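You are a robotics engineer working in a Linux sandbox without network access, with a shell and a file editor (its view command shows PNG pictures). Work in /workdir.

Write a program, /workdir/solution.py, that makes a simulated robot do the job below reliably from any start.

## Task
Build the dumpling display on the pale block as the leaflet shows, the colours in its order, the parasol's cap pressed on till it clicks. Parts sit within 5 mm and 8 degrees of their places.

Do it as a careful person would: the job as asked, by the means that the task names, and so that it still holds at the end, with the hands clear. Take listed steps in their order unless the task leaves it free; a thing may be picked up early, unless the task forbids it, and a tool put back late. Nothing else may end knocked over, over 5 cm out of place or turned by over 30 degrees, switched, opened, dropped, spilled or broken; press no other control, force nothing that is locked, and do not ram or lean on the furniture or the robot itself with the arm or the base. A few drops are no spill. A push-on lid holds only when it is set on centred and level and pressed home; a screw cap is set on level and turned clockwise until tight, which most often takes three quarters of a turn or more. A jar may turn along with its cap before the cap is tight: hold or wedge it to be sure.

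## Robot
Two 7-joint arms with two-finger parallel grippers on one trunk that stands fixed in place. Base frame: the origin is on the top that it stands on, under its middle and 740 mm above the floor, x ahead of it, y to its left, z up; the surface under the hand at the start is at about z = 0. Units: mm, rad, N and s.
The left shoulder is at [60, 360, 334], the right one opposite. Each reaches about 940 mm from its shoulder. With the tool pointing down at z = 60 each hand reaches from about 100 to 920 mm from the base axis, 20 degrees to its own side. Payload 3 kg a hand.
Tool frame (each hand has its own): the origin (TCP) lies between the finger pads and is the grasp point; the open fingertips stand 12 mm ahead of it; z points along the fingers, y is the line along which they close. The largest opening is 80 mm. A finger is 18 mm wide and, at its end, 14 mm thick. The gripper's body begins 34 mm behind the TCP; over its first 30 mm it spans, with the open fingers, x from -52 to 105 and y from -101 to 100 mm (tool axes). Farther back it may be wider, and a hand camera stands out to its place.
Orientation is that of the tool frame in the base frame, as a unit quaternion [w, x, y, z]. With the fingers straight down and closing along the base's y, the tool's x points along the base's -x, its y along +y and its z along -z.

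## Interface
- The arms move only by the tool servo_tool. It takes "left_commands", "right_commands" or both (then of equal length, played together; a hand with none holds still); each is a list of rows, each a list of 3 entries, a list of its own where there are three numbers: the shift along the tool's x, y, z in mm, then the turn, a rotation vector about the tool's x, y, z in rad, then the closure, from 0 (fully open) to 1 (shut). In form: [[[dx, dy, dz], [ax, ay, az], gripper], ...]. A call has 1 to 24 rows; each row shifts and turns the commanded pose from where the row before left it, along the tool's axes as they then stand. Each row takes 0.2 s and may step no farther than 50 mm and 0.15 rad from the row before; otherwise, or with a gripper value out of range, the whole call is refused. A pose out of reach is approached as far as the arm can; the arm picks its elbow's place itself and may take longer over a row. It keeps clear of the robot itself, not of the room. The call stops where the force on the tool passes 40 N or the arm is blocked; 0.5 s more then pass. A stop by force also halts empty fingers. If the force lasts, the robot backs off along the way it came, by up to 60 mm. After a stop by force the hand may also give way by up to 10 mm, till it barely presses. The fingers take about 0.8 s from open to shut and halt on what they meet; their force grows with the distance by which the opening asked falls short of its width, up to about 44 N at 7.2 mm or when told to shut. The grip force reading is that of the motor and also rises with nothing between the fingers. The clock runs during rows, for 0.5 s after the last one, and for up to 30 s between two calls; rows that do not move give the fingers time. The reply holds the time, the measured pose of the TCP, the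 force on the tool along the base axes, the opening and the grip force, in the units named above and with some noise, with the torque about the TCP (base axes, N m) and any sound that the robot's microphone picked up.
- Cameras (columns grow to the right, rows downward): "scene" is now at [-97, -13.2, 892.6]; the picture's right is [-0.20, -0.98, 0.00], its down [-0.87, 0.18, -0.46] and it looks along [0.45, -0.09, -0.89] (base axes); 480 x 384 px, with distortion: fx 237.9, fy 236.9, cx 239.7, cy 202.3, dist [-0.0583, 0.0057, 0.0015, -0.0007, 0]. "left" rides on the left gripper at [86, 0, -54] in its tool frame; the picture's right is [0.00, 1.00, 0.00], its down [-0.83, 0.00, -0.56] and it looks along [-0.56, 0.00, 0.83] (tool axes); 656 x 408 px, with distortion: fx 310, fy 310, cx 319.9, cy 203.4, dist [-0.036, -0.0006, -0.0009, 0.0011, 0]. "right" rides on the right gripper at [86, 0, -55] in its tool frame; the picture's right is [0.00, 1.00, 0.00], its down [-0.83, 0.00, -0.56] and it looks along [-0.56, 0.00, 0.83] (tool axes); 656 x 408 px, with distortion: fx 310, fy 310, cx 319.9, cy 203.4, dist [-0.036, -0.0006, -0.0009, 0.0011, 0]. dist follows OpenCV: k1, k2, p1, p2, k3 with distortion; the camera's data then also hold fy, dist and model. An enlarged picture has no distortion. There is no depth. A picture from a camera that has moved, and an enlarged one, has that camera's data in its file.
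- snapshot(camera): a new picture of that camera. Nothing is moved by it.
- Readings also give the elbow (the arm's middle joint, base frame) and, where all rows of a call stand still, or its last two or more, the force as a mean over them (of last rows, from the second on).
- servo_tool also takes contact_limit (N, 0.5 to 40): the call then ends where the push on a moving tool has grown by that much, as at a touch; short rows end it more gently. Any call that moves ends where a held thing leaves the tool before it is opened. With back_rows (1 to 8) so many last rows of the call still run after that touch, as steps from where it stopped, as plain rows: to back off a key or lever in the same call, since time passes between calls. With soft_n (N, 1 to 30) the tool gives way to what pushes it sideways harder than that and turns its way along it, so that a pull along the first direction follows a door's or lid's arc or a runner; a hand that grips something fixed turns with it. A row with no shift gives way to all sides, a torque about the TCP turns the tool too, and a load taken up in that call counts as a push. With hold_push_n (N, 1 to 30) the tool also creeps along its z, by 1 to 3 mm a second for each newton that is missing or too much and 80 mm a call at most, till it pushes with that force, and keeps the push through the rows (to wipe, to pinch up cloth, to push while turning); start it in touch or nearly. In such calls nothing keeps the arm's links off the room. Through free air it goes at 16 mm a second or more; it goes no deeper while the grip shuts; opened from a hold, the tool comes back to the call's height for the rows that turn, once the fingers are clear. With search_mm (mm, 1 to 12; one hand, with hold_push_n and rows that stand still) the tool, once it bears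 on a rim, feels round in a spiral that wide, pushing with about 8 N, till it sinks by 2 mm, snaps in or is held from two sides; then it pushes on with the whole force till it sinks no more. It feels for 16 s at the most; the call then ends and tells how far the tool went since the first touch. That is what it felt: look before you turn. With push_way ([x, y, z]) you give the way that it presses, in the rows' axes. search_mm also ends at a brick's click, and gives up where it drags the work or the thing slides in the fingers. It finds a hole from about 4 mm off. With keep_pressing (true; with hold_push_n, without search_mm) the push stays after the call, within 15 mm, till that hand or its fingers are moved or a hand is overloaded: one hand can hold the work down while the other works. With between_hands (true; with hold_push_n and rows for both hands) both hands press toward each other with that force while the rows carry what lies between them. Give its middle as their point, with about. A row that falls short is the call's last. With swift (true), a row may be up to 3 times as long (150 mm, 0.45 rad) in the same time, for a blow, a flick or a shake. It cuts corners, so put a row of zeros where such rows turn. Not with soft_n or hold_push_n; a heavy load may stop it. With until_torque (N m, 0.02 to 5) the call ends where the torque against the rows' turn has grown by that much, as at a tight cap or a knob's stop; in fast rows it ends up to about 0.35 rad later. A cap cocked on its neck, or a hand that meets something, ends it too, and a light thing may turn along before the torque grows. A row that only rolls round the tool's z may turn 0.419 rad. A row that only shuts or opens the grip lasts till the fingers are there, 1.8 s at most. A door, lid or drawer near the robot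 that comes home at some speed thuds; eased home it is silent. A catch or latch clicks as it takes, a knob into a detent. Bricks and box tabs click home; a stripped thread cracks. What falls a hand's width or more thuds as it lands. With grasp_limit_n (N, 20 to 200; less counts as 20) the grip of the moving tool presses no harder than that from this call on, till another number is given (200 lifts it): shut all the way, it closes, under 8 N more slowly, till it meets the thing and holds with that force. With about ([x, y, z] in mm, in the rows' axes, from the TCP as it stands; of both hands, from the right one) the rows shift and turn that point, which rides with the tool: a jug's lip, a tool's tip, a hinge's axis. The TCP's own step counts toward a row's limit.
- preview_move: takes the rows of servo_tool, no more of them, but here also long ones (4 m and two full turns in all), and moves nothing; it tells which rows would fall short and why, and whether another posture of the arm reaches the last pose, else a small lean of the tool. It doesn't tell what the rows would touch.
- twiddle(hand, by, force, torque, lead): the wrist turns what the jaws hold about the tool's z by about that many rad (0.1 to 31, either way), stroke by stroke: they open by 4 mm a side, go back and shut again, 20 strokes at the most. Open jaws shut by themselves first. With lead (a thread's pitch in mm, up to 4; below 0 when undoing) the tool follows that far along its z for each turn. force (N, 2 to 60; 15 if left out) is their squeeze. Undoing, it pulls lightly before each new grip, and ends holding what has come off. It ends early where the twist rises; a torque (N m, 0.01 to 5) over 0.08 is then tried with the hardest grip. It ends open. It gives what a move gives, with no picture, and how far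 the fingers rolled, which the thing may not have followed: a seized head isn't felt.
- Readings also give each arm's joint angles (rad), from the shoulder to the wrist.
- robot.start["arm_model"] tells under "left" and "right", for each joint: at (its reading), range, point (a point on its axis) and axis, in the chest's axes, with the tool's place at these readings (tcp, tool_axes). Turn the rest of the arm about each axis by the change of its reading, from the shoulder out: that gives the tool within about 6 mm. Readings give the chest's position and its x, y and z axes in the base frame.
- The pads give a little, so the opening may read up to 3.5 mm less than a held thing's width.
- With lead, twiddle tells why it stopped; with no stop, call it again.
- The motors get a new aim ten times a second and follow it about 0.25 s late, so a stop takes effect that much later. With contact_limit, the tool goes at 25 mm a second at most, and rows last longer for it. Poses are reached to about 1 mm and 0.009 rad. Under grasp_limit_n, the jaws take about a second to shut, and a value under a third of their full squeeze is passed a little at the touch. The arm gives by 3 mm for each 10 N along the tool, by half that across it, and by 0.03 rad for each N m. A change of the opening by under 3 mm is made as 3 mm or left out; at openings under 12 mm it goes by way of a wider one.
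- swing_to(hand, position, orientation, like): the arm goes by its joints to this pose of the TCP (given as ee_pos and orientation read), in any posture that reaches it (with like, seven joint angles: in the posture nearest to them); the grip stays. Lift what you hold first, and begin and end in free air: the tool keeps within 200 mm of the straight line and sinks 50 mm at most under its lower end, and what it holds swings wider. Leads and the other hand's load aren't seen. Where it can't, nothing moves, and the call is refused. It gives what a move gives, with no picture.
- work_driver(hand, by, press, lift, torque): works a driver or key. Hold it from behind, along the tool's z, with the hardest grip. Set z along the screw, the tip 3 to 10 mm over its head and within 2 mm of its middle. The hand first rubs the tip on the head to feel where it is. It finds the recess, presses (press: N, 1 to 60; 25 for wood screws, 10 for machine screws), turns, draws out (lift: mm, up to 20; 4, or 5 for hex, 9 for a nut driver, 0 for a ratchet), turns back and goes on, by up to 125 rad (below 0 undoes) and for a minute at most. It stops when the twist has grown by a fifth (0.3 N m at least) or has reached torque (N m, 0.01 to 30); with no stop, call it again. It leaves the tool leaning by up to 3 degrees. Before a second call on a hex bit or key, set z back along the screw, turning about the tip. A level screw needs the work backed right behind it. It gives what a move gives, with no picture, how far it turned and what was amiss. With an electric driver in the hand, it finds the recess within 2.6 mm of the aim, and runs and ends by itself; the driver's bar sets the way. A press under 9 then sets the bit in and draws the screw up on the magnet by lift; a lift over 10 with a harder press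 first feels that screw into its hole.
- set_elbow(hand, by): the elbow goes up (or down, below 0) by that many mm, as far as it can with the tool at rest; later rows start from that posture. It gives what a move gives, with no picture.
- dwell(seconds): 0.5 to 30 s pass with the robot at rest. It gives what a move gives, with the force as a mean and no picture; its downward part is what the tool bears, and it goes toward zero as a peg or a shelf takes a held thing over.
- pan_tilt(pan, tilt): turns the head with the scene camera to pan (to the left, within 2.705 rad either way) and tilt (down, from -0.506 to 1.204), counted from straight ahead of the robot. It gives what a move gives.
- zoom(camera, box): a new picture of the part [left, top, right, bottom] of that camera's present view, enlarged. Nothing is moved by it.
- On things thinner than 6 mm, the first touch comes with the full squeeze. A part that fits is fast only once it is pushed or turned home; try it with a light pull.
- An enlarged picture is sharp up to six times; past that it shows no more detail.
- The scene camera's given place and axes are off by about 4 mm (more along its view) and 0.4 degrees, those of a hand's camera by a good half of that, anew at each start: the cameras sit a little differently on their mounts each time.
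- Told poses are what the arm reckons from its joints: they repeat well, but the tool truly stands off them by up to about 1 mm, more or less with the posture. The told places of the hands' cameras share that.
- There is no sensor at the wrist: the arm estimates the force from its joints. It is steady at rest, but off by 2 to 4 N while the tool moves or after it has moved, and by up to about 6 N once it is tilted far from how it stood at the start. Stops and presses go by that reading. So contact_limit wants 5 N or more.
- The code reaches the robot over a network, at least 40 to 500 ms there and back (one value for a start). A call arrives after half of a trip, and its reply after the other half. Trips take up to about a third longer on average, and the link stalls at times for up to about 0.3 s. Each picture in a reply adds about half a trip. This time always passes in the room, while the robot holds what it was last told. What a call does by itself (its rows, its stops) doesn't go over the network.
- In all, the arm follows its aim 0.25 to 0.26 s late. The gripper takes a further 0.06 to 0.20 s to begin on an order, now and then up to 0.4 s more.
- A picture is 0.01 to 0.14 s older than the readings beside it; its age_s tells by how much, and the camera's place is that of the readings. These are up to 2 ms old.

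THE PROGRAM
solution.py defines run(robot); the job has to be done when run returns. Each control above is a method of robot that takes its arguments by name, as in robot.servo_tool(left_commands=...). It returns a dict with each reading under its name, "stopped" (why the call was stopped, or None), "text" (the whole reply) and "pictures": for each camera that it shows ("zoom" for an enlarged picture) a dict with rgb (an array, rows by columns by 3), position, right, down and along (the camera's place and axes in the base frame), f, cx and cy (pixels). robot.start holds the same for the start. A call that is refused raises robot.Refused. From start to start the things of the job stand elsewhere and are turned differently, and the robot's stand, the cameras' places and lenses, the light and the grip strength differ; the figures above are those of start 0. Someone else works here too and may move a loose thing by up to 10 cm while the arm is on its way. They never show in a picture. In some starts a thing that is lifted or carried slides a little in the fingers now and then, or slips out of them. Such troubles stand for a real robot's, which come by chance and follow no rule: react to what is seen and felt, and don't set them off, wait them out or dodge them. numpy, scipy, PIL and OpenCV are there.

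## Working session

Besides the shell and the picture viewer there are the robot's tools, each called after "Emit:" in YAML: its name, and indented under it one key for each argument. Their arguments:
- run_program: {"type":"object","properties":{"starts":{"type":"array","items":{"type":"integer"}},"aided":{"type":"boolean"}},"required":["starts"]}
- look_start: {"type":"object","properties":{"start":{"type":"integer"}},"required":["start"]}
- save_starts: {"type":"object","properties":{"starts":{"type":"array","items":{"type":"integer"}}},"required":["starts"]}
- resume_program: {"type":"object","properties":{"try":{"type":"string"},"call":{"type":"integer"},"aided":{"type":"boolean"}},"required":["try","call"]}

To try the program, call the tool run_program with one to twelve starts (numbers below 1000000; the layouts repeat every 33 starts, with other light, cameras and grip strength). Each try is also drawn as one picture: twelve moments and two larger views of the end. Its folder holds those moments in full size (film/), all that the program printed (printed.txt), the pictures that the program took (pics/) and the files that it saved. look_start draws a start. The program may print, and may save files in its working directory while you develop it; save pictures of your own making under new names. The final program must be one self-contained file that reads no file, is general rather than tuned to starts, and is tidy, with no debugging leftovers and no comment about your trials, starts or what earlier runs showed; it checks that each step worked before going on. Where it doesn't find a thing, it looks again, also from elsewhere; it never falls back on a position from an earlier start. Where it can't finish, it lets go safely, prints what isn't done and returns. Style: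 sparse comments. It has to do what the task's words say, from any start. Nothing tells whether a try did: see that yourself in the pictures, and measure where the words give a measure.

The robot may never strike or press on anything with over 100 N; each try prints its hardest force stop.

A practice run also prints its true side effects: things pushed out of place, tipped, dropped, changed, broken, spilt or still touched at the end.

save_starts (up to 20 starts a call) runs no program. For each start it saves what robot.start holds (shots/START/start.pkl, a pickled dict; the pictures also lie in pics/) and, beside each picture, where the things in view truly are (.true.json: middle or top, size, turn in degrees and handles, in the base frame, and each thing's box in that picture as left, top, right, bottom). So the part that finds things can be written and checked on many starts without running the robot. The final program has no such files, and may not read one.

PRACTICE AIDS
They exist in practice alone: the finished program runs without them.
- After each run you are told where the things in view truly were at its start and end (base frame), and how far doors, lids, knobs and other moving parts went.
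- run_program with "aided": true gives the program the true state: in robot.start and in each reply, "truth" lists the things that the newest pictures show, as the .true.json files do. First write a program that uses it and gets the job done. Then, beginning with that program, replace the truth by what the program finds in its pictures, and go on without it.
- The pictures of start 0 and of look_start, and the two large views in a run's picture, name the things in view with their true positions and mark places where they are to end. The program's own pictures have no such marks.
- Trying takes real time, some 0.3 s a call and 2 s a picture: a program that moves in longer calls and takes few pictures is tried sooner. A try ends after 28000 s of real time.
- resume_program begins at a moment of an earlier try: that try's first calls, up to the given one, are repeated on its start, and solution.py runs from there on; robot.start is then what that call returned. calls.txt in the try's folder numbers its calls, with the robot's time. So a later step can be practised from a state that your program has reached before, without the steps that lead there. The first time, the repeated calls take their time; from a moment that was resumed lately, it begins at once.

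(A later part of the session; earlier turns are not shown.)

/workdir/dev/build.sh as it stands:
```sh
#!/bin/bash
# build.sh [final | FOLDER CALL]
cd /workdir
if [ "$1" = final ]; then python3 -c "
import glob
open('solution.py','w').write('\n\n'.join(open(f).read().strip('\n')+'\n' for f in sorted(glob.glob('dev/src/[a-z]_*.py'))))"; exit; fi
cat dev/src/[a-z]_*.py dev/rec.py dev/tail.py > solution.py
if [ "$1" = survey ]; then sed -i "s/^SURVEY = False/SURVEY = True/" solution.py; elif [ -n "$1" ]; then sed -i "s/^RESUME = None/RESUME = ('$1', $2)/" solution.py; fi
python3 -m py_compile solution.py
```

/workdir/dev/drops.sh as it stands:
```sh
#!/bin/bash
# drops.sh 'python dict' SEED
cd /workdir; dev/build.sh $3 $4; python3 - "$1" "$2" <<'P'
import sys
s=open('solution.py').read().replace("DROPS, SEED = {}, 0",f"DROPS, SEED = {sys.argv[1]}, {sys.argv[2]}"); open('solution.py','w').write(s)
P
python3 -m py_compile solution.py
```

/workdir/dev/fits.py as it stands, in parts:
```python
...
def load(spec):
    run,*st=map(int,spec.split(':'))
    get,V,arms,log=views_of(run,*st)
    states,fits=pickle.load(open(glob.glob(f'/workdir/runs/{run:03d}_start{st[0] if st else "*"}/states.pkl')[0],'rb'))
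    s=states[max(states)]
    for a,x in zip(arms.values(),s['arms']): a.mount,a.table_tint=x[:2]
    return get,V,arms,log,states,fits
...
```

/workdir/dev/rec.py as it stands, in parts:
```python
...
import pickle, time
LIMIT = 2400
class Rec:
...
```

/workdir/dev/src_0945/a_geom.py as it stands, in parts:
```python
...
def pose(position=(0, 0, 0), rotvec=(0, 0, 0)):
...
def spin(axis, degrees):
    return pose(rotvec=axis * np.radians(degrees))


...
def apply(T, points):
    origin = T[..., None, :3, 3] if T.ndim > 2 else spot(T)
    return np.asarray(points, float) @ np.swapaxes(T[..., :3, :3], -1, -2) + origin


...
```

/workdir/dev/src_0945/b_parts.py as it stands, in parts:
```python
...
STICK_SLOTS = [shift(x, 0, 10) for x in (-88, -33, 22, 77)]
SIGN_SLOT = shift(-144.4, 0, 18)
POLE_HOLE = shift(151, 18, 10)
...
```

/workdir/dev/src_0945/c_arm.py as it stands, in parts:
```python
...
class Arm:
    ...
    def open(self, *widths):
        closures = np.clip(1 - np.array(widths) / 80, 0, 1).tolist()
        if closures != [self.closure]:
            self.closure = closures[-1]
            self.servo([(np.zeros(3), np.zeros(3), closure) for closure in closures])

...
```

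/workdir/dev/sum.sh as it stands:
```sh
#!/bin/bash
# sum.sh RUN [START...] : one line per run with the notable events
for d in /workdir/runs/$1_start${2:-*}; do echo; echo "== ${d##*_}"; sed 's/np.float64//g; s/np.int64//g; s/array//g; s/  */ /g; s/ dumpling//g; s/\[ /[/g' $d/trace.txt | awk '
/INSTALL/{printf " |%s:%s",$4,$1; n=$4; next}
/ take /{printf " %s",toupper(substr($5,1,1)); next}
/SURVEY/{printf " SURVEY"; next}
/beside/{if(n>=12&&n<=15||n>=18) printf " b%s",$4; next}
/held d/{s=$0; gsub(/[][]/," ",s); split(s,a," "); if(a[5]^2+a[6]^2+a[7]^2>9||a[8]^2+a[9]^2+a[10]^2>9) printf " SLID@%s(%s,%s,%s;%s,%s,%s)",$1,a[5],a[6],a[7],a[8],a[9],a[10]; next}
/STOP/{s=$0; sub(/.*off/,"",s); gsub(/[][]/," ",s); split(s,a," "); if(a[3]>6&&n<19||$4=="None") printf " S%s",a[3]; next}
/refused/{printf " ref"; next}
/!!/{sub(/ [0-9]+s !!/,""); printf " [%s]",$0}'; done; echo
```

Emit:
run_program:
  starts: [135,143,152,132,162,164,137,149]
  aided: true

```text
start 135: the program ran to its end; ended at 746 s after 444 calls; force stops 0; side effects: none; picture: runs/051_start135/film.png
truly, at the start (base frame, mm): bamboo stick middle [372.0, -378.0, 85.0], turned -81.0 degrees; bamboo stick middle [379.0, -422.0, 85.0], turned -81.0 degrees; bamboo stick middle [386.0, -467.0, 85.0], turned -81.0 degrees; bamboo stick middle [393.0, -511.0, 85.0], turned -81.0 degrees; green dumpling middle [281.0, 209.0, 18.0], turned -102.0 degrees; white dumpling middle [415.0, 245.0, 18.0], turned -102.0 degrees; pink dumpling middle [245.0, 343.0, 18.0], turned -102.0 degrees; brown dumpling middle [341.0, 197.0, 18.0], turned -102.0 degrees; yellow dumpling middle [305.0, 331.0, 18.0], turned -102.0 degrees; green dumpling middle [366.0, 318.0, 18.0], turned -102.0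 degrees; green dumpling middle [232.0, 282.0, 18.0], turned -102.0 degrees; white dumpling middle [354.0, 257.0, 18.0], turned -102.0 degrees; pink dumpling middle [402.0, 184.0, 18.0], turned -102.0 degrees; brown dumpling middle [220.0, 221.0, 18.0], turned -102.0 degrees; yellow dumpling middle [427.0, 306.0, 18.0], turned -102.0 degrees; green dumpling middle [293.0, 270.0, 18.0], turned -102.0 degrees
truly, at the end (base frame, mm): bamboo stick middle [360.0, -7.0, 85.0], turned -90.0 degrees; bamboo stick middle [358.0, -117.0, 85.0], turned -90.0 degrees; bamboo stick middle [358.0, -172.0, 85.0], turned 90.0 degrees; green dumpling middle [357.0, -62.0, 135.0], turned 138.0 degrees; white dumpling middle [361.0, -7.0, 108.0], turned -178.0 degrees; pink dumpling middle [357.0, -116.0, 135.0], turned 124.0 degrees; brown dumpling middle [359.0, -62.0, 81.0], turned -101.0 degrees; yellow dumpling middle [359.0, -172.0, 108.0], turned -88.0 degrees; green dumpling middle [361.0, -7.0, 81.0], turned 137.0 degrees; green dumpling middle [359.0, -117.0, 81.0], turned -134.0 degrees; white dumpling middle [359.0, -117.0, 108.0], turned -146.0 degrees; pink dumpling middle [359.0, -6.0, 135.0], turned 169.0 degrees; brown dumpling middle [359.0, -172.0, 81.0], turned -101.0 degrees; yellow dumpling middle [358.0, -61.0, 108.0], turned -148.0 degrees; green dumpling middle [357.0, -172.0, 135.0], turned -147.0 degrees; blue sign middle [360.0, 50.0, 63.0], turned -90.0 degrees
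heard 439 snap
calls 444 real 1901 in calls 1610
robot time 746

start 143: the program ran to its end; ended at 950 s after 494 calls; force stops 0; side effects: none; picture: runs/051_start143/film.png
truly, at the start (base frame, mm): bamboo stick middle [221.0, -278.0, 85.0], turned -84.0 degrees; bamboo stick middle [226.0, -322.0, 85.0], turned -84.0 degrees; bamboo stick middle [231.0, -367.0, 85.0], turned -84.0 degrees; bamboo stick middle [236.0, -412.0, 85.0], turned -84.0 degrees; green dumpling middle [251.0, 248.0, 18.0], turned -94.0 degrees; white dumpling middle [379.0, 301.0, 18.0], turned -94.0 degrees; pink dumpling middle [199.0, 377.0, 18.0], turned -94.0 degrees; brown dumpling middle [312.0, 244.0, 18.0], turned -94.0 degrees; yellow dumpling middle [260.0, 372.0, 18.0], turned -94.0 degrees; green dumpling middle [322.0, 367.0, 18.0], turned -94.0 degrees; green dumpling middle [194.0, 315.0, 18.0], turned -94.0 degrees; white dumpling middle [317.0, 305.0, 18.0], turned -94.0 degrees; pink dumpling middle [374.0, 239.0, 18.0], turned -94.0 degrees; brown dumpling middle [189.0, 253.0, 18.0], turned -94.0 degrees; yellow dumpling middle [384.0, 362.0, 18.0], turned -94.0 degrees; green dumpling middle [256.0, 310.0, 18.0], turned -94.0 degrees
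truly, at the end (base frame, mm): bamboo stick middle [210.0, 43.0, 85.0], turned -90.0 degrees; bamboo stick middle [208.0, -12.0, 85.0], turned -90.0 degrees; bamboo stick middle [208.0, -67.0, 85.0], turned -90.0 degrees; bamboo stick middle [210.0, -122.0, 85.0], turned -91.0 degrees; green dumpling middle [210.0, 43.0, 81.0], turned -33.0 degrees; white dumpling middle [210.0, 43.0, 108.0], turned -63.0 degrees; pink dumpling middle [207.0, -67.0, 135.0], turned -154.0 degrees; brown dumpling middle [208.0, -13.0, 81.0], turned -33.0 degrees; yellow dumpling middle [210.0, -122.0, 108.0], turned -50.0 degrees; green dumpling middle [207.0, -12.0, 135.0], turned 161.0 degrees; green dumpling middle [209.0, -122.0, 135.0], turned -110.0 degrees; white dumpling middle [208.0, -68.0, 108.0], turned -79.0 degrees; pink dumpling middle [211.0, 43.0, 135.0], turned 130.0 degrees; brown dumpling middle [210.0, -121.0, 81.0], turned -49.0 degrees; yellow dumpling middle [207.0, -12.0, 108.0], turned -49.0 degrees; green dumpling middle [209.0, -67.0, 81.0], turned -53.0 degrees
green dumpling: the green dumpling is not where it was
heard 477 snap
calls 494 real 2257 in calls 1882
robot time 950

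start 152: the program ran to its end; ended at 742 s after 489 calls; force stops 0; side effects: none; picture: runs/051_start152/film.png
truly, at the start (base frame, mm): bamboo stick middle [440.0, -265.0, 85.0], turned -117.0 degrees; bamboo stick middle [420.0, -306.0, 85.0], turned -117.0 degrees; bamboo stick middle [400.0, -346.0, 85.0], turned -117.0 degrees; bamboo stick middle [380.0, -386.0, 85.0], turned -117.0 degrees; green dumpling middle [304.0, 276.0, 18.0], turned -80.0 degrees; white dumpling middle [415.0, 359.0, 18.0], turned -80.0 degrees; pink dumpling middle [221.0, 387.0, 18.0], turned -80.0 degrees; brown dumpling middle [365.0, 287.0, 18.0], turned -80.0 degrees; yellow dumpling middle [282.0, 398.0, 18.0], turned -80.0 degrees; green dumpling middle [343.0, 409.0, 18.0], turned -80.0 degrees; green dumpling middle [232.0, 326.0, 18.0], turned -80.0 degrees; white dumpling middle [354.0, 348.0, 18.0], turned -80.0 degrees; pink dumpling middle [426.0, 298.0, 18.0], turned -80.0 degrees; brown dumpling middle [243.0, 265.0, 18.0], turned -80.0 degrees; yellow dumpling middle [404.0, 420.0, 18.0], turned -80.0 degrees; green dumpling middle [293.0, 337.0, 18.0], turned -80.0 degrees
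truly, at the end (base frame, mm): bamboo stick middle [360.0, 93.0, 85.0], turned -90.0 degrees; bamboo stick middle [359.0, 38.0, 85.0], turned -90.0 degrees; bamboo stick middle [362.0, -17.0, 85.0], turned -90.0 degrees; bamboo stick middle [361.0, -72.0, 85.0], turned -90.0 degrees; green dumpling middle [362.0, -72.0, 135.0], turned -64.0 degrees; white dumpling middle [363.0, -17.0, 108.0], turned -140.0 degrees; pink dumpling middle [363.0, -17.0, 135.0], turned -64.0 degrees; brown dumpling middle [359.0, 38.0, 81.0], turned -94.0 degrees; yellow dumpling middle [361.0, -72.0, 108.0], turned -95.0 degrees; green dumpling middle [360.0, 93.0, 81.0], turned -154.0 degrees; green dumpling middle [357.0, 38.0, 135.0], turned -94.0 degrees; white dumpling middle [360.0, 94.0, 108.0], turned -139.0 degrees; pink dumpling middle [359.0, 93.0, 135.0], turned -125.0 degrees; brown dumpling middle [361.0, -72.0, 81.0], turned -93.0 degrees; yellow dumpling middle [359.0, 39.0, 108.0], turned -111.0 degrees; green dumpling middle [362.0, -17.0, 81.0], turned 175.0 degrees
yellow dumpling: the yellow dumpling is not where it was
heard 484 snap
calls 489 real 1979 in calls 1711
robot time 742

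start 132: the program ran to its end; ended at 792 s after 454 calls; force stops 0; side effects: none; picture: runs/051_start132/film.png
truly, at the start (base frame, mm): bamboo stick middle [405.0, -361.0, 85.0], turned -104.0 degrees; bamboo stick middle [394.0, -405.0, 85.0], turned -104.0 degrees; bamboo stick middle [383.0, -449.0, 85.0], turned -104.0 degrees; bamboo stick middle [372.0, -492.0, 85.0], turned -104.0 degrees; green dumpling middle [261.0, 207.0, 18.0], turned -113.0 degrees; white dumpling middle [400.0, 215.0, 18.0], turned -113.0 degrees; pink dumpling middle [253.0, 345.0, 18.0], turned -113.0 degrees; brown dumpling middle [318.0, 182.0, 18.0], turned -113.0 degrees; yellow dumpling middle [310.0, 321.0, 18.0], turned -113.0 degrees; green dumpling middle [367.0, 296.0, 18.0], turned -113.0 degrees; green dumpling middle [229.0, 288.0, 18.0], turned -113.0 degrees; white dumpling middle [343.0, 239.0, 18.0], turned -113.0 degrees; pink dumpling middle [375.0, 158.0, 18.0], turned -113.0 degrees; brown dumpling middle [204.0, 231.0, 18.0], turned -113.0 degrees; yellow dumpling middle [424.0, 272.0, 18.0], turned -113.0 degrees; green dumpling middle [286.0, 264.0, 18.0], turned -113.0 degrees
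truly, at the end (base frame, mm): bamboo stick middle [360.0, -7.0, 85.0], turned -90.0 degrees; bamboo stick middle [362.0, -62.0, 85.0], turned 90.0 degrees; bamboo stick middle [360.0, -117.0, 85.0], turned -90.0 degrees; bamboo stick middle [362.0, -172.0, 85.0], turned -90.0 degrees; green dumpling middle [360.0, -117.0, 81.0], turned -56.0 degrees; white dumpling middle [360.0, -7.0, 108.0], turned -174.0 degrees; pink dumpling middle [361.0, -117.0, 135.0], turned -113.0 degrees; brown dumpling middle [362.0, -62.0, 81.0], turned -95.0 degrees; yellow dumpling middle [362.0, -172.0, 108.0], turned -172.0 degrees; green dumpling middle [360.0, -7.0, 81.0], turned 165.0 degrees; green dumpling middle [364.0, -172.0, 135.0], turned -84.0 degrees; white dumpling middle [360.0, -117.0, 108.0], turned -159.0 degrees; pink dumpling middle [359.0, -7.0, 135.0], turned 157.0 degrees; brown dumpling middle [362.0, -173.0, 81.0], turned -36.0 degrees; yellow dumpling middle [363.0, -62.0, 108.0], turned -24.0 degrees; green dumpling middle [362.0, -62.0, 135.0], turned -97.0 degrees
green dumpling: the green dumpling is not where it was
heard 449 snap
calls 454 real 1846 in calls 1573
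robot time 792

start 162: the program ran to its end; ended at 733 s after 455 calls; force stops 0; side effects: none; picture: runs/051_start162/film.png
truly, at the start (base frame, mm): bamboo stick middle [388.0, -193.0, 85.0], turned -110.0 degrees; bamboo stick middle [373.0, -235.0, 85.0], turned -110.0 degrees; bamboo stick middle [358.0, -277.0, 85.0], turned -110.0 degrees; bamboo stick middle [342.0, -320.0, 85.0], turned -110.0 degrees; green dumpling middle [396.0, 335.0, 18.0], turned -85.0 degrees; white dumpling middle [514.0, 407.0, 18.0], turned -85.0 degrees; pink dumpling middle [324.0, 454.0, 18.0], turned -85.0 degrees; brown dumpling middle [457.0, 340.0, 18.0], turned -85.0 degrees; yellow dumpling middle [385.0, 459.0, 18.0], turned -85.0 degrees; green dumpling middle [447.0, 464.0, 18.0], turned -85.0 degrees; green dumpling middle [329.0, 392.0, 18.0], turned -85.0 degrees; white dumpling middle [452.0, 402.0, 18.0], turned -85.0 degrees; pink dumpling middle [519.0, 345.0, 18.0], turned -85.0 degrees; brown dumpling middle [334.0, 330.0, 18.0], turned -85.0 degrees; yellow dumpling middle [509.0, 469.0, 18.0], turned -85.0 degrees; green dumpling middle [391.0, 397.0, 18.0], turned -85.0 degrees
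truly, at the end (base frame, mm): bamboo stick middle [358.0, 143.0, 85.0], turned -90.0 degrees; bamboo stick middle [362.0, 88.0, 85.0], turned -90.0 degrees; bamboo stick middle [360.0, 33.0, 85.0], turned 90.0 degrees; bamboo stick middle [360.0, -22.0, 85.0], turned -90.0 degrees; green dumpling middle [358.0, 142.0, 81.0], turned -85.0 degrees; white dumpling middle [358.0, 143.0, 108.0], turned -100.0 degrees; pink dumpling middle [360.0, 33.0, 135.0], turned 154.0 degrees; brown dumpling middle [362.0, 88.0, 81.0], turned -176.0 degrees; yellow dumpling middle [362.0, 88.0, 108.0], turned 137.0 degrees; green dumpling middle [360.0, -22.0, 135.0], turned -145.0 degrees; green dumpling middle [360.0, 33.0, 81.0], turned -175.0 degrees; white dumpling middle [360.0, 33.0, 108.0], turned -176.0 degrees; pink dumpling middle [357.0, 143.0, 135.0], turned -132.0 degrees; brown dumpling middle [359.0, -23.0, 81.0], turned -86.0 degrees; yellow dumpling middle [359.0, -23.0, 108.0], turned -175.0 degrees; green dumpling middle [363.0, 88.0, 135.0], turned -161.0 degrees
heard 450 snap
calls 455 real 1935 in calls 1667
robot time 733

start 164: the program ran to its end; ended at 712 s after 408 calls; force stops 0; side effects: none; picture: runs/051_start164/film.png
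truly, at the start (base frame, mm): bamboo stick middle [355.0, -321.0, 85.0], turned -88.0 degrees; bamboo stick middle [357.0, -366.0, 85.0], turned -88.0 degrees; bamboo stick middle [359.0, -410.0, 85.0], turned -88.0 degrees; bamboo stick middle [360.0, -455.0, 85.0], turned -88.0 degrees; green dumpling middle [269.0, 211.0, 18.0], turned -111.0 degrees; white dumpling middle [407.0, 225.0, 18.0], turned -111.0 degrees; pink dumpling middle [255.0, 349.0, 18.0], turned -111.0 degrees; brown dumpling middle [327.0, 189.0, 18.0], turned -111.0 degrees; yellow dumpling middle [313.0, 327.0, 18.0], turned -111.0 degrees; green dumpling middle [371.0, 305.0, 18.0], turned -111.0 degrees; green dumpling middle [233.0, 291.0, 18.0], turned -111.0 degrees; white dumpling middle [349.0, 247.0, 18.0], turned -111.0 degrees; pink dumpling middle [385.0, 167.0, 18.0], turned -111.0 degrees; brown dumpling middle [211.0, 233.0, 18.0], turned -111.0 degrees; yellow dumpling middle [429.0, 283.0, 18.0], turned -111.0 degrees; green dumpling middle [291.0, 269.0, 18.0], turned -111.0 degrees
truly, at the end (base frame, mm): bamboo stick middle [362.0, -7.0, 85.0], turned -90.0 degrees; bamboo stick middle [361.0, -62.0, 85.0], turned -90.0 degrees; bamboo stick middle [361.0, -117.0, 85.0], turned -90.0 degrees; bamboo stick middle [360.0, -172.0, 85.0], turned -90.0 degrees; green dumpling middle [360.0, -172.0, 135.0], turned -112.0 degrees; white dumpling middle [361.0, -117.0, 108.0], turned 174.0 degrees; pink dumpling middle [363.0, -117.0, 135.0], turned 159.0 degrees; brown dumpling middle [362.0, -62.0, 81.0], turned -171.0 degrees; yellow dumpling middle [360.0, -172.0, 108.0], turned -81.0 degrees; green dumpling middle [362.0, -8.0, 81.0], turned 145.0 degrees; green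 dumpling middle [361.0, -117.0, 81.0], turned -110.0 degrees; white dumpling middle [361.0, -7.0, 108.0], turned -156.0 degrees; pink dumpling middle [363.0, -7.0, 135.0], turned -81.0 degrees; brown dumpling middle [360.0, -172.0, 81.0], turned -97.0 degrees; yellow dumpling middle [361.0, -62.0, 108.0], turned -36.0 degrees; green dumpling middle [363.0, -62.0, 135.0], turned 83.0 degrees
heard 403 snap
calls 408 real 1772 in calls 1547
robot time 711

start 137: the program ran to its end; ended at 718 s after 437 calls; force stops 0; side effects: none; picture: runs/051_start137/film.png
truly, at the start (base frame, mm): bamboo stick middle [288.0, -326.0, 85.0], turned -89.0 degrees; bamboo stick middle [289.0, -371.0, 85.0], turned -89.0 degrees; bamboo stick middle [290.0, -416.0, 85.0], turned -89.0 degrees; bamboo stick middle [290.0, -461.0, 85.0], turned -89.0 degrees; green dumpling middle [266.0, 245.0, 18.0], turned -91.0 degrees; white dumpling middle [391.0, 304.0, 18.0], turned -91.0 degrees; pink dumpling middle [207.0, 371.0, 18.0], turned -91.0 degrees; brown dumpling middle [328.0, 244.0, 18.0], turned -91.0 degrees; yellow dumpling middle [268.0, 369.0, 18.0], turned -91.0 degrees; green dumpling middle [330.0, 368.0, 18.0], turned -91.0 degrees; green dumpling middle [205.0, 309.0, 18.0], turned -91.0 degrees; white dumpling middle [329.0, 306.0, 18.0], turned -91.0 degrees; pink dumpling middle [390.0, 242.0, 18.0], turned -91.0 degrees; brown dumpling middle [204.0, 247.0, 18.0], turned -91.0 degrees; yellow dumpling middle [392.0, 366.0, 18.0], turned -91.0 degrees; green dumpling middle [267.0, 307.0, 18.0], turned -91.0 degrees
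truly, at the end (base frame, mm): bamboo stick middle [310.0, 43.0, 85.0], turned -90.0 degrees; bamboo stick middle [310.0, -12.0, 85.0], turned -90.0 degrees; bamboo stick middle [310.0, -122.0, 85.0], turned -90.0 degrees; green dumpling middle [309.0, 43.0, 81.0], turned -46.0 degrees; white dumpling middle [312.0, -67.0, 108.0], turned -157.0 degrees; pink dumpling middle [313.0, -67.0, 135.0], turned -76.0 degrees; brown dumpling middle [310.0, -121.0, 81.0], turned -93.0 degrees; yellow dumpling middle [310.0, -12.0, 108.0], turned -52.0 degrees; green dumpling middle [309.0, -12.0, 135.0], turned -46.0 degrees; green dumpling middle [311.0, -122.0, 135.0], turned -136.0 degrees; white dumpling middle [309.0, 43.0, 108.0], turned -124.0 degrees; pink dumpling middle [310.0, 43.0, 135.0], turned -166.0 degrees; brown dumpling middle [310.0, -11.0, 81.0], turned -36.0 degrees; yellow dumpling middle [309.0, -122.0, 108.0], turned -1.0 degrees; green dumpling middle [312.0, -68.0, 81.0], turned 167.0 degrees; blue sign middle [310.0, 100.0, 63.0], turned -90.0 degrees
heard 432 snap
calls 437 real 1725 in calls 1471
robot time 718

start 149: the program ran to its end; ended at 698 s after 469 calls; force stops 0; side effects: none; picture: runs/051_start149/film.png
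truly, at the start (base frame, mm): bamboo stick middle [259.0, -293.0, 85.0], turned -88.0 degrees; bamboo stick middle [261.0, -338.0, 85.0], turned -88.0 degrees; green dumpling middle [306.0, 330.0, 18.0], turned -88.0 degrees; white dumpling middle [428.0, 397.0, 18.0], turned -88.0 degrees; brown dumpling middle [368.0, 332.0, 18.0], turned -88.0 degrees; yellow dumpling middle [301.0, 454.0, 18.0], turned -88.0 degrees; green dumpling middle [363.0, 456.0, 18.0], turned -88.0 degrees; white dumpling middle [366.0, 394.0, 18.0], turned -88.0 degrees; pink dumpling middle [430.0, 335.0, 18.0], turned -88.0 degrees; brown dumpling middle [244.0, 327.0, 18.0], turned -88.0 degrees; yellow dumpling middle [425.0, 459.0, 18.0], turned -88.0 degrees; green dumpling middle [304.0, 392.0, 18.0], turned -88.0 degrees; blue sign middle [321.0, -220.0, 63.0], turned -88.0 degrees; parasol pole middle [325.0, -312.0, 102.0], turned -88.0 degrees; parasol canopy middle [120.0, -204.0, 19.0], turned 50.0 degrees; display leaflet middle [569.0, 55.0, 133.0], turned -90.0 degrees
truly, at the end (base frame, mm): bamboo stick middle [310.0, 143.0, 85.0], turned -90.0 degrees; bamboo stick middle [310.0, 88.0, 85.0], turned -90.0 degrees; bamboo stick middle [308.0, 33.0, 85.0], turned 90.0 degrees; bamboo stick middle [309.0, -22.0, 85.0], turned -90.0 degrees; green dumpling middle [307.0, -23.0, 135.0], turned -88.0 degrees; white dumpling middle [310.0, 144.0, 108.0], turned -162.0 degrees; pink dumpling middle [307.0, 32.0, 135.0], turned -162.0 degrees; brown dumpling middle [308.0, -22.0, 81.0], turned -74.0 degrees; yellow dumpling middle [308.0, -22.0, 108.0], turned 168.0 degrees; green dumpling middle [310.0, 143.0, 81.0], turned 168.0 degrees; green dumpling middle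 [309.0, 88.0, 135.0], turned -88.0 degrees; white dumpling middle [307.0, 33.0, 108.0], turned -148.0 degrees; pink dumpling middle [309.0, 143.0, 135.0], turned 93.0 degrees; brown dumpling middle [310.0, 88.0, 81.0], turned -117.0 degrees; yellow dumpling middle [310.0, 88.0, 108.0], turned -117.0 degrees; green dumpling middle [307.0, 32.0, 81.0], turned -133.0 degrees
heard 464 snap
calls 469 real 1720 in calls 1464
robot time 698
```

```bash
cd /workdir; dev/sum.sh 051; ls runs/051_start132 runs/051_start132/film; ls runs/051_start132/pics | tail -3
```

```text
== start132
 SURVEY |0:46 R |1:66 R |2:85 R |3:104 R |4:122 L |5:139 L |6:155 L |7:171 L |8:189 L |9:205 L |10:220 L |11:236 L |12:251 L b0.9 |13:270 R [275 grip the green is not where it was] SURVEY L b2.5 |14:305 R b0.9 |15:325 R b2.9 |16:343 R S14.3 |17:374 R |18:394 L S12. b1.9 R b294.3 |19:431 R b0.8
== start135
 SURVEY |0:52 R |1:72 R |2:88 R |3:108 R |4:127 L |5:144 L |6:160 R |7:178 L |8:194 L |9:210 L |10:226 L |11:242 R |12:258 L b3.6 L b1.1 |13:285 L b2.8 |14:303 R b2.8 |15:322 L b2.9 |16:340 R |17:364 R |18:384 R b1.6 L b296.9 |19:422 R b1.5
== start137
 SURVEY |0:48 R |1:68 L |2:89 R |3:108 R |4:129 L |5:146 L |6:162 R |7:180 L |8:196 L |9:212 R |10:229 L |11:245 L |12:261 L b3.0 L b0.9 |13:288 L b0.3 |14:306 R b1.4 |15:325 L b1.4 |16:343 R S14.8 |17:377 R |18:395 R b0.7 |19:415 R b1.2
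== start143
 SURVEY |0:49 L |1:72 L S22. |2:104 L |3:126 L |4:148 L |5:165 L |6:180 R [186 grip the green is not where it was] SURVEY L |7:223 L |8:239 L |9:255 L |10:270 L |11:284 R |12:301 L b0.3 |13:320 L b4.1 L b2.2 |14:347 L b2.9 |15:365 L b0.4 |16:382 L |17:405 R |18:427 R b0.9 R b330.3 |19:463 R b5.8 R b2.7
== start149
 SURVEY R |0:63 R |1:83 L |2:102 L |3:123 L S21.8 |4:151 L |5:168 R |6:186 L |7:203 L |8:218 L |9:235 L |10:250 L |11:268 L |12:284 L b0.5 |13:304 L b0.3 |14:323 L SLID@333(-1.,-1.5,-1.1;3.2,-4.1,4.6) b2.6 |15:346 R b3.0 R b2.8 |16:376 R S14.8 |17:411 R |18:431 R b0.7 |19:451 R b0.8
== start152
 SURVEY |0:52 R |1:72 R |2:91 R |3:109 R S22. |4:135 L |5:152 L |6:168 R |7:186 L |8:202 L |9:218 L |10:233 L |11:249 L [252 grip the yellow is not where it was] SURVEY R |12:285 L b1.2 |13:305 L b3.1 L b2.6 |14:332 L b3.0 L b3.3 L b3.1 |15:370 L b2.9 L b2.7 |16:397 R |17:422 R |18:442 L b1.4 |19:463 R b1.7
== start162
 SURVEY |0:46 R |1:66 R |2:84 R |3:100 R S22.2 |4:128 L |5:145 L |6:161 L |7:180 L |8:196 L |9:212 L |10:227 L |11:243 L |12:259 L b3.3 L b3.8 L b1.8 |13:296 L b2.3 |14:313 L b4.0 L b0.5 |15:340 L b1.1 |16:358 R |17:380 R |18:399 R b1.1 R b201.9 |19:436 R b0.7
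== start164
 SURVEY |0:46 R |1:64 R |2:83 R |3:103 R |4:122 L |5:139 L |6:155 R |7:173 R |8:189 L |9:205 L |10:220 L |11:236 R |12:252 L b2.1 |13:270 L b2.2 |14:290 L b2.5 |15:308 L b1.0 |16:326 L |17:348 R |18:370 R b0.8 |19:388 R b0.7
runs/051_start132:
calls.txt
film
film.png
log.pkl
pics
printed.txt
solution.py
states.pkl
trace.txt

runs/051_start132/film:
00_0s.png
01_31s.png
02_55s.png
03_111s.png
04_161s.png
05_201s.png
06_283s.png
07_349s.png
08_479s.png
09_631s.png
10_704s.png
11_792s.png
492_zoom.png
503_zoom.json
503_zoom.png
```

View /workdir/runs/051_start132/film.png

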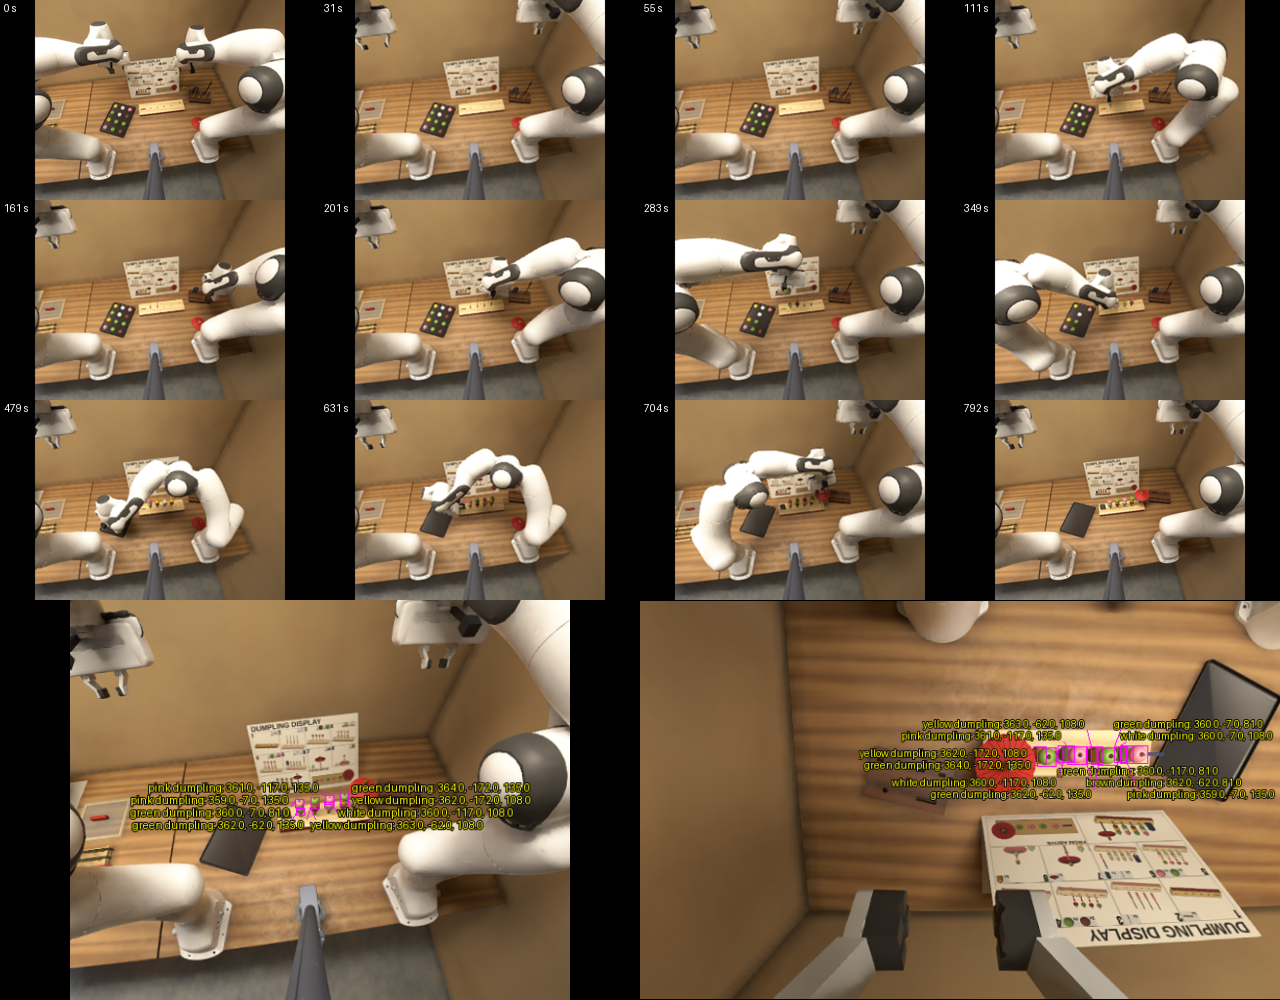

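```bash
cd /workdir; cat > dev/end.py <<'P'
# python3 - RUN < dev/end.py : true offsets of the last sightings
import sys; sys.path.insert(0,'/workdir')
from dev.lib import *
for d in sorted(glob.glob(f'/workdir/runs/{int(sys.argv[1]):03d}_start*')):
    s0,log=pickle.load(open(d+'/log.pkl','rb'))[:2]
    T=[(i+1,t) for i,l in enumerate(log) if isinstance(l[2],dict) for t in l[2].get('truth',[])]
    bl=[t for i,t in T if 'block' in t['name'] and 'hold' not in t['name'] or 'base' in t['name']]
    if len(sys.argv)>2: print({t['name'] for i,t in T}, T[-1]); break
    c=np.array(bl[-1]['centre']); B=pose(c*[1,1,0])@spin(Z,bl[-1]['turn_deg'] if 'turn_deg' in bl[-1] else -90); out=[]
    places=[('dumpling',apply(B@s,Z*125)) for s in STICK_SLOTS]+[('sign',apply(B@SIGN_SLOT,Z*45)),('pole',apply(B@POLE_HOLE,Z*92)),('canopy',apply(B@POLE_HOLE,Z*155)),('parasol cap',apply(B@POLE_HOLE,Z*184.5))]
    for n,p in places:
        L=[(i,np.array(t['centre'])-p) for i,t in T if n in t['name'] and norm(np.array(t['centre'])-p)<12]
        out.append(f'{n[-6:]} {norm(L[-1][1]):.1f}'+(f'({L[-1][1][2]:.1f})' if 'cap' in n else '') if L else n+' ?')
    print(d[-3:],c,*out)
P
python3 - 51 x < dev/end.py
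```

```text
{'brown dumpling', 'yellow dumpling', 'pink dumpling', 'bamboo stick', 'green dumpling', 'white dumpling'} (454, {'name': 'green dumpling', 'centre': [362.0, -62.0, 135.0], 'size': [32.0, 32.0, 27.0], 'yaw': -97.0, 'tilt': 1, 'foot_top_z': [121.0, 149.0]})
```

```bash
cd /workdir; rm dev/end.py; dev/drops.sh '{167:([5,19],[]),171:([9,18],[]),172:([13,19],[]),174:([7,18],[]),177:([14,19],[]),178:([10,16],[]),181:([6,17],[]),184:([11,16],[])}' 2; sed -i 's/^LIMIT = 2400/LIMIT = 2900/' solution.py; grep -n "^LIMIT\|^DROPS" solution.py
```

```text
1803:LIMIT = 2900
1829:DROPS, SEED = {167:([5,19],[]),171:([9,18],[]),172:([13,19],[]),174:([7,18],[]),177:([14,19],[]),178:([10,16],[]),181:([6,17],[]),184:([11,16],[])}, 2
```

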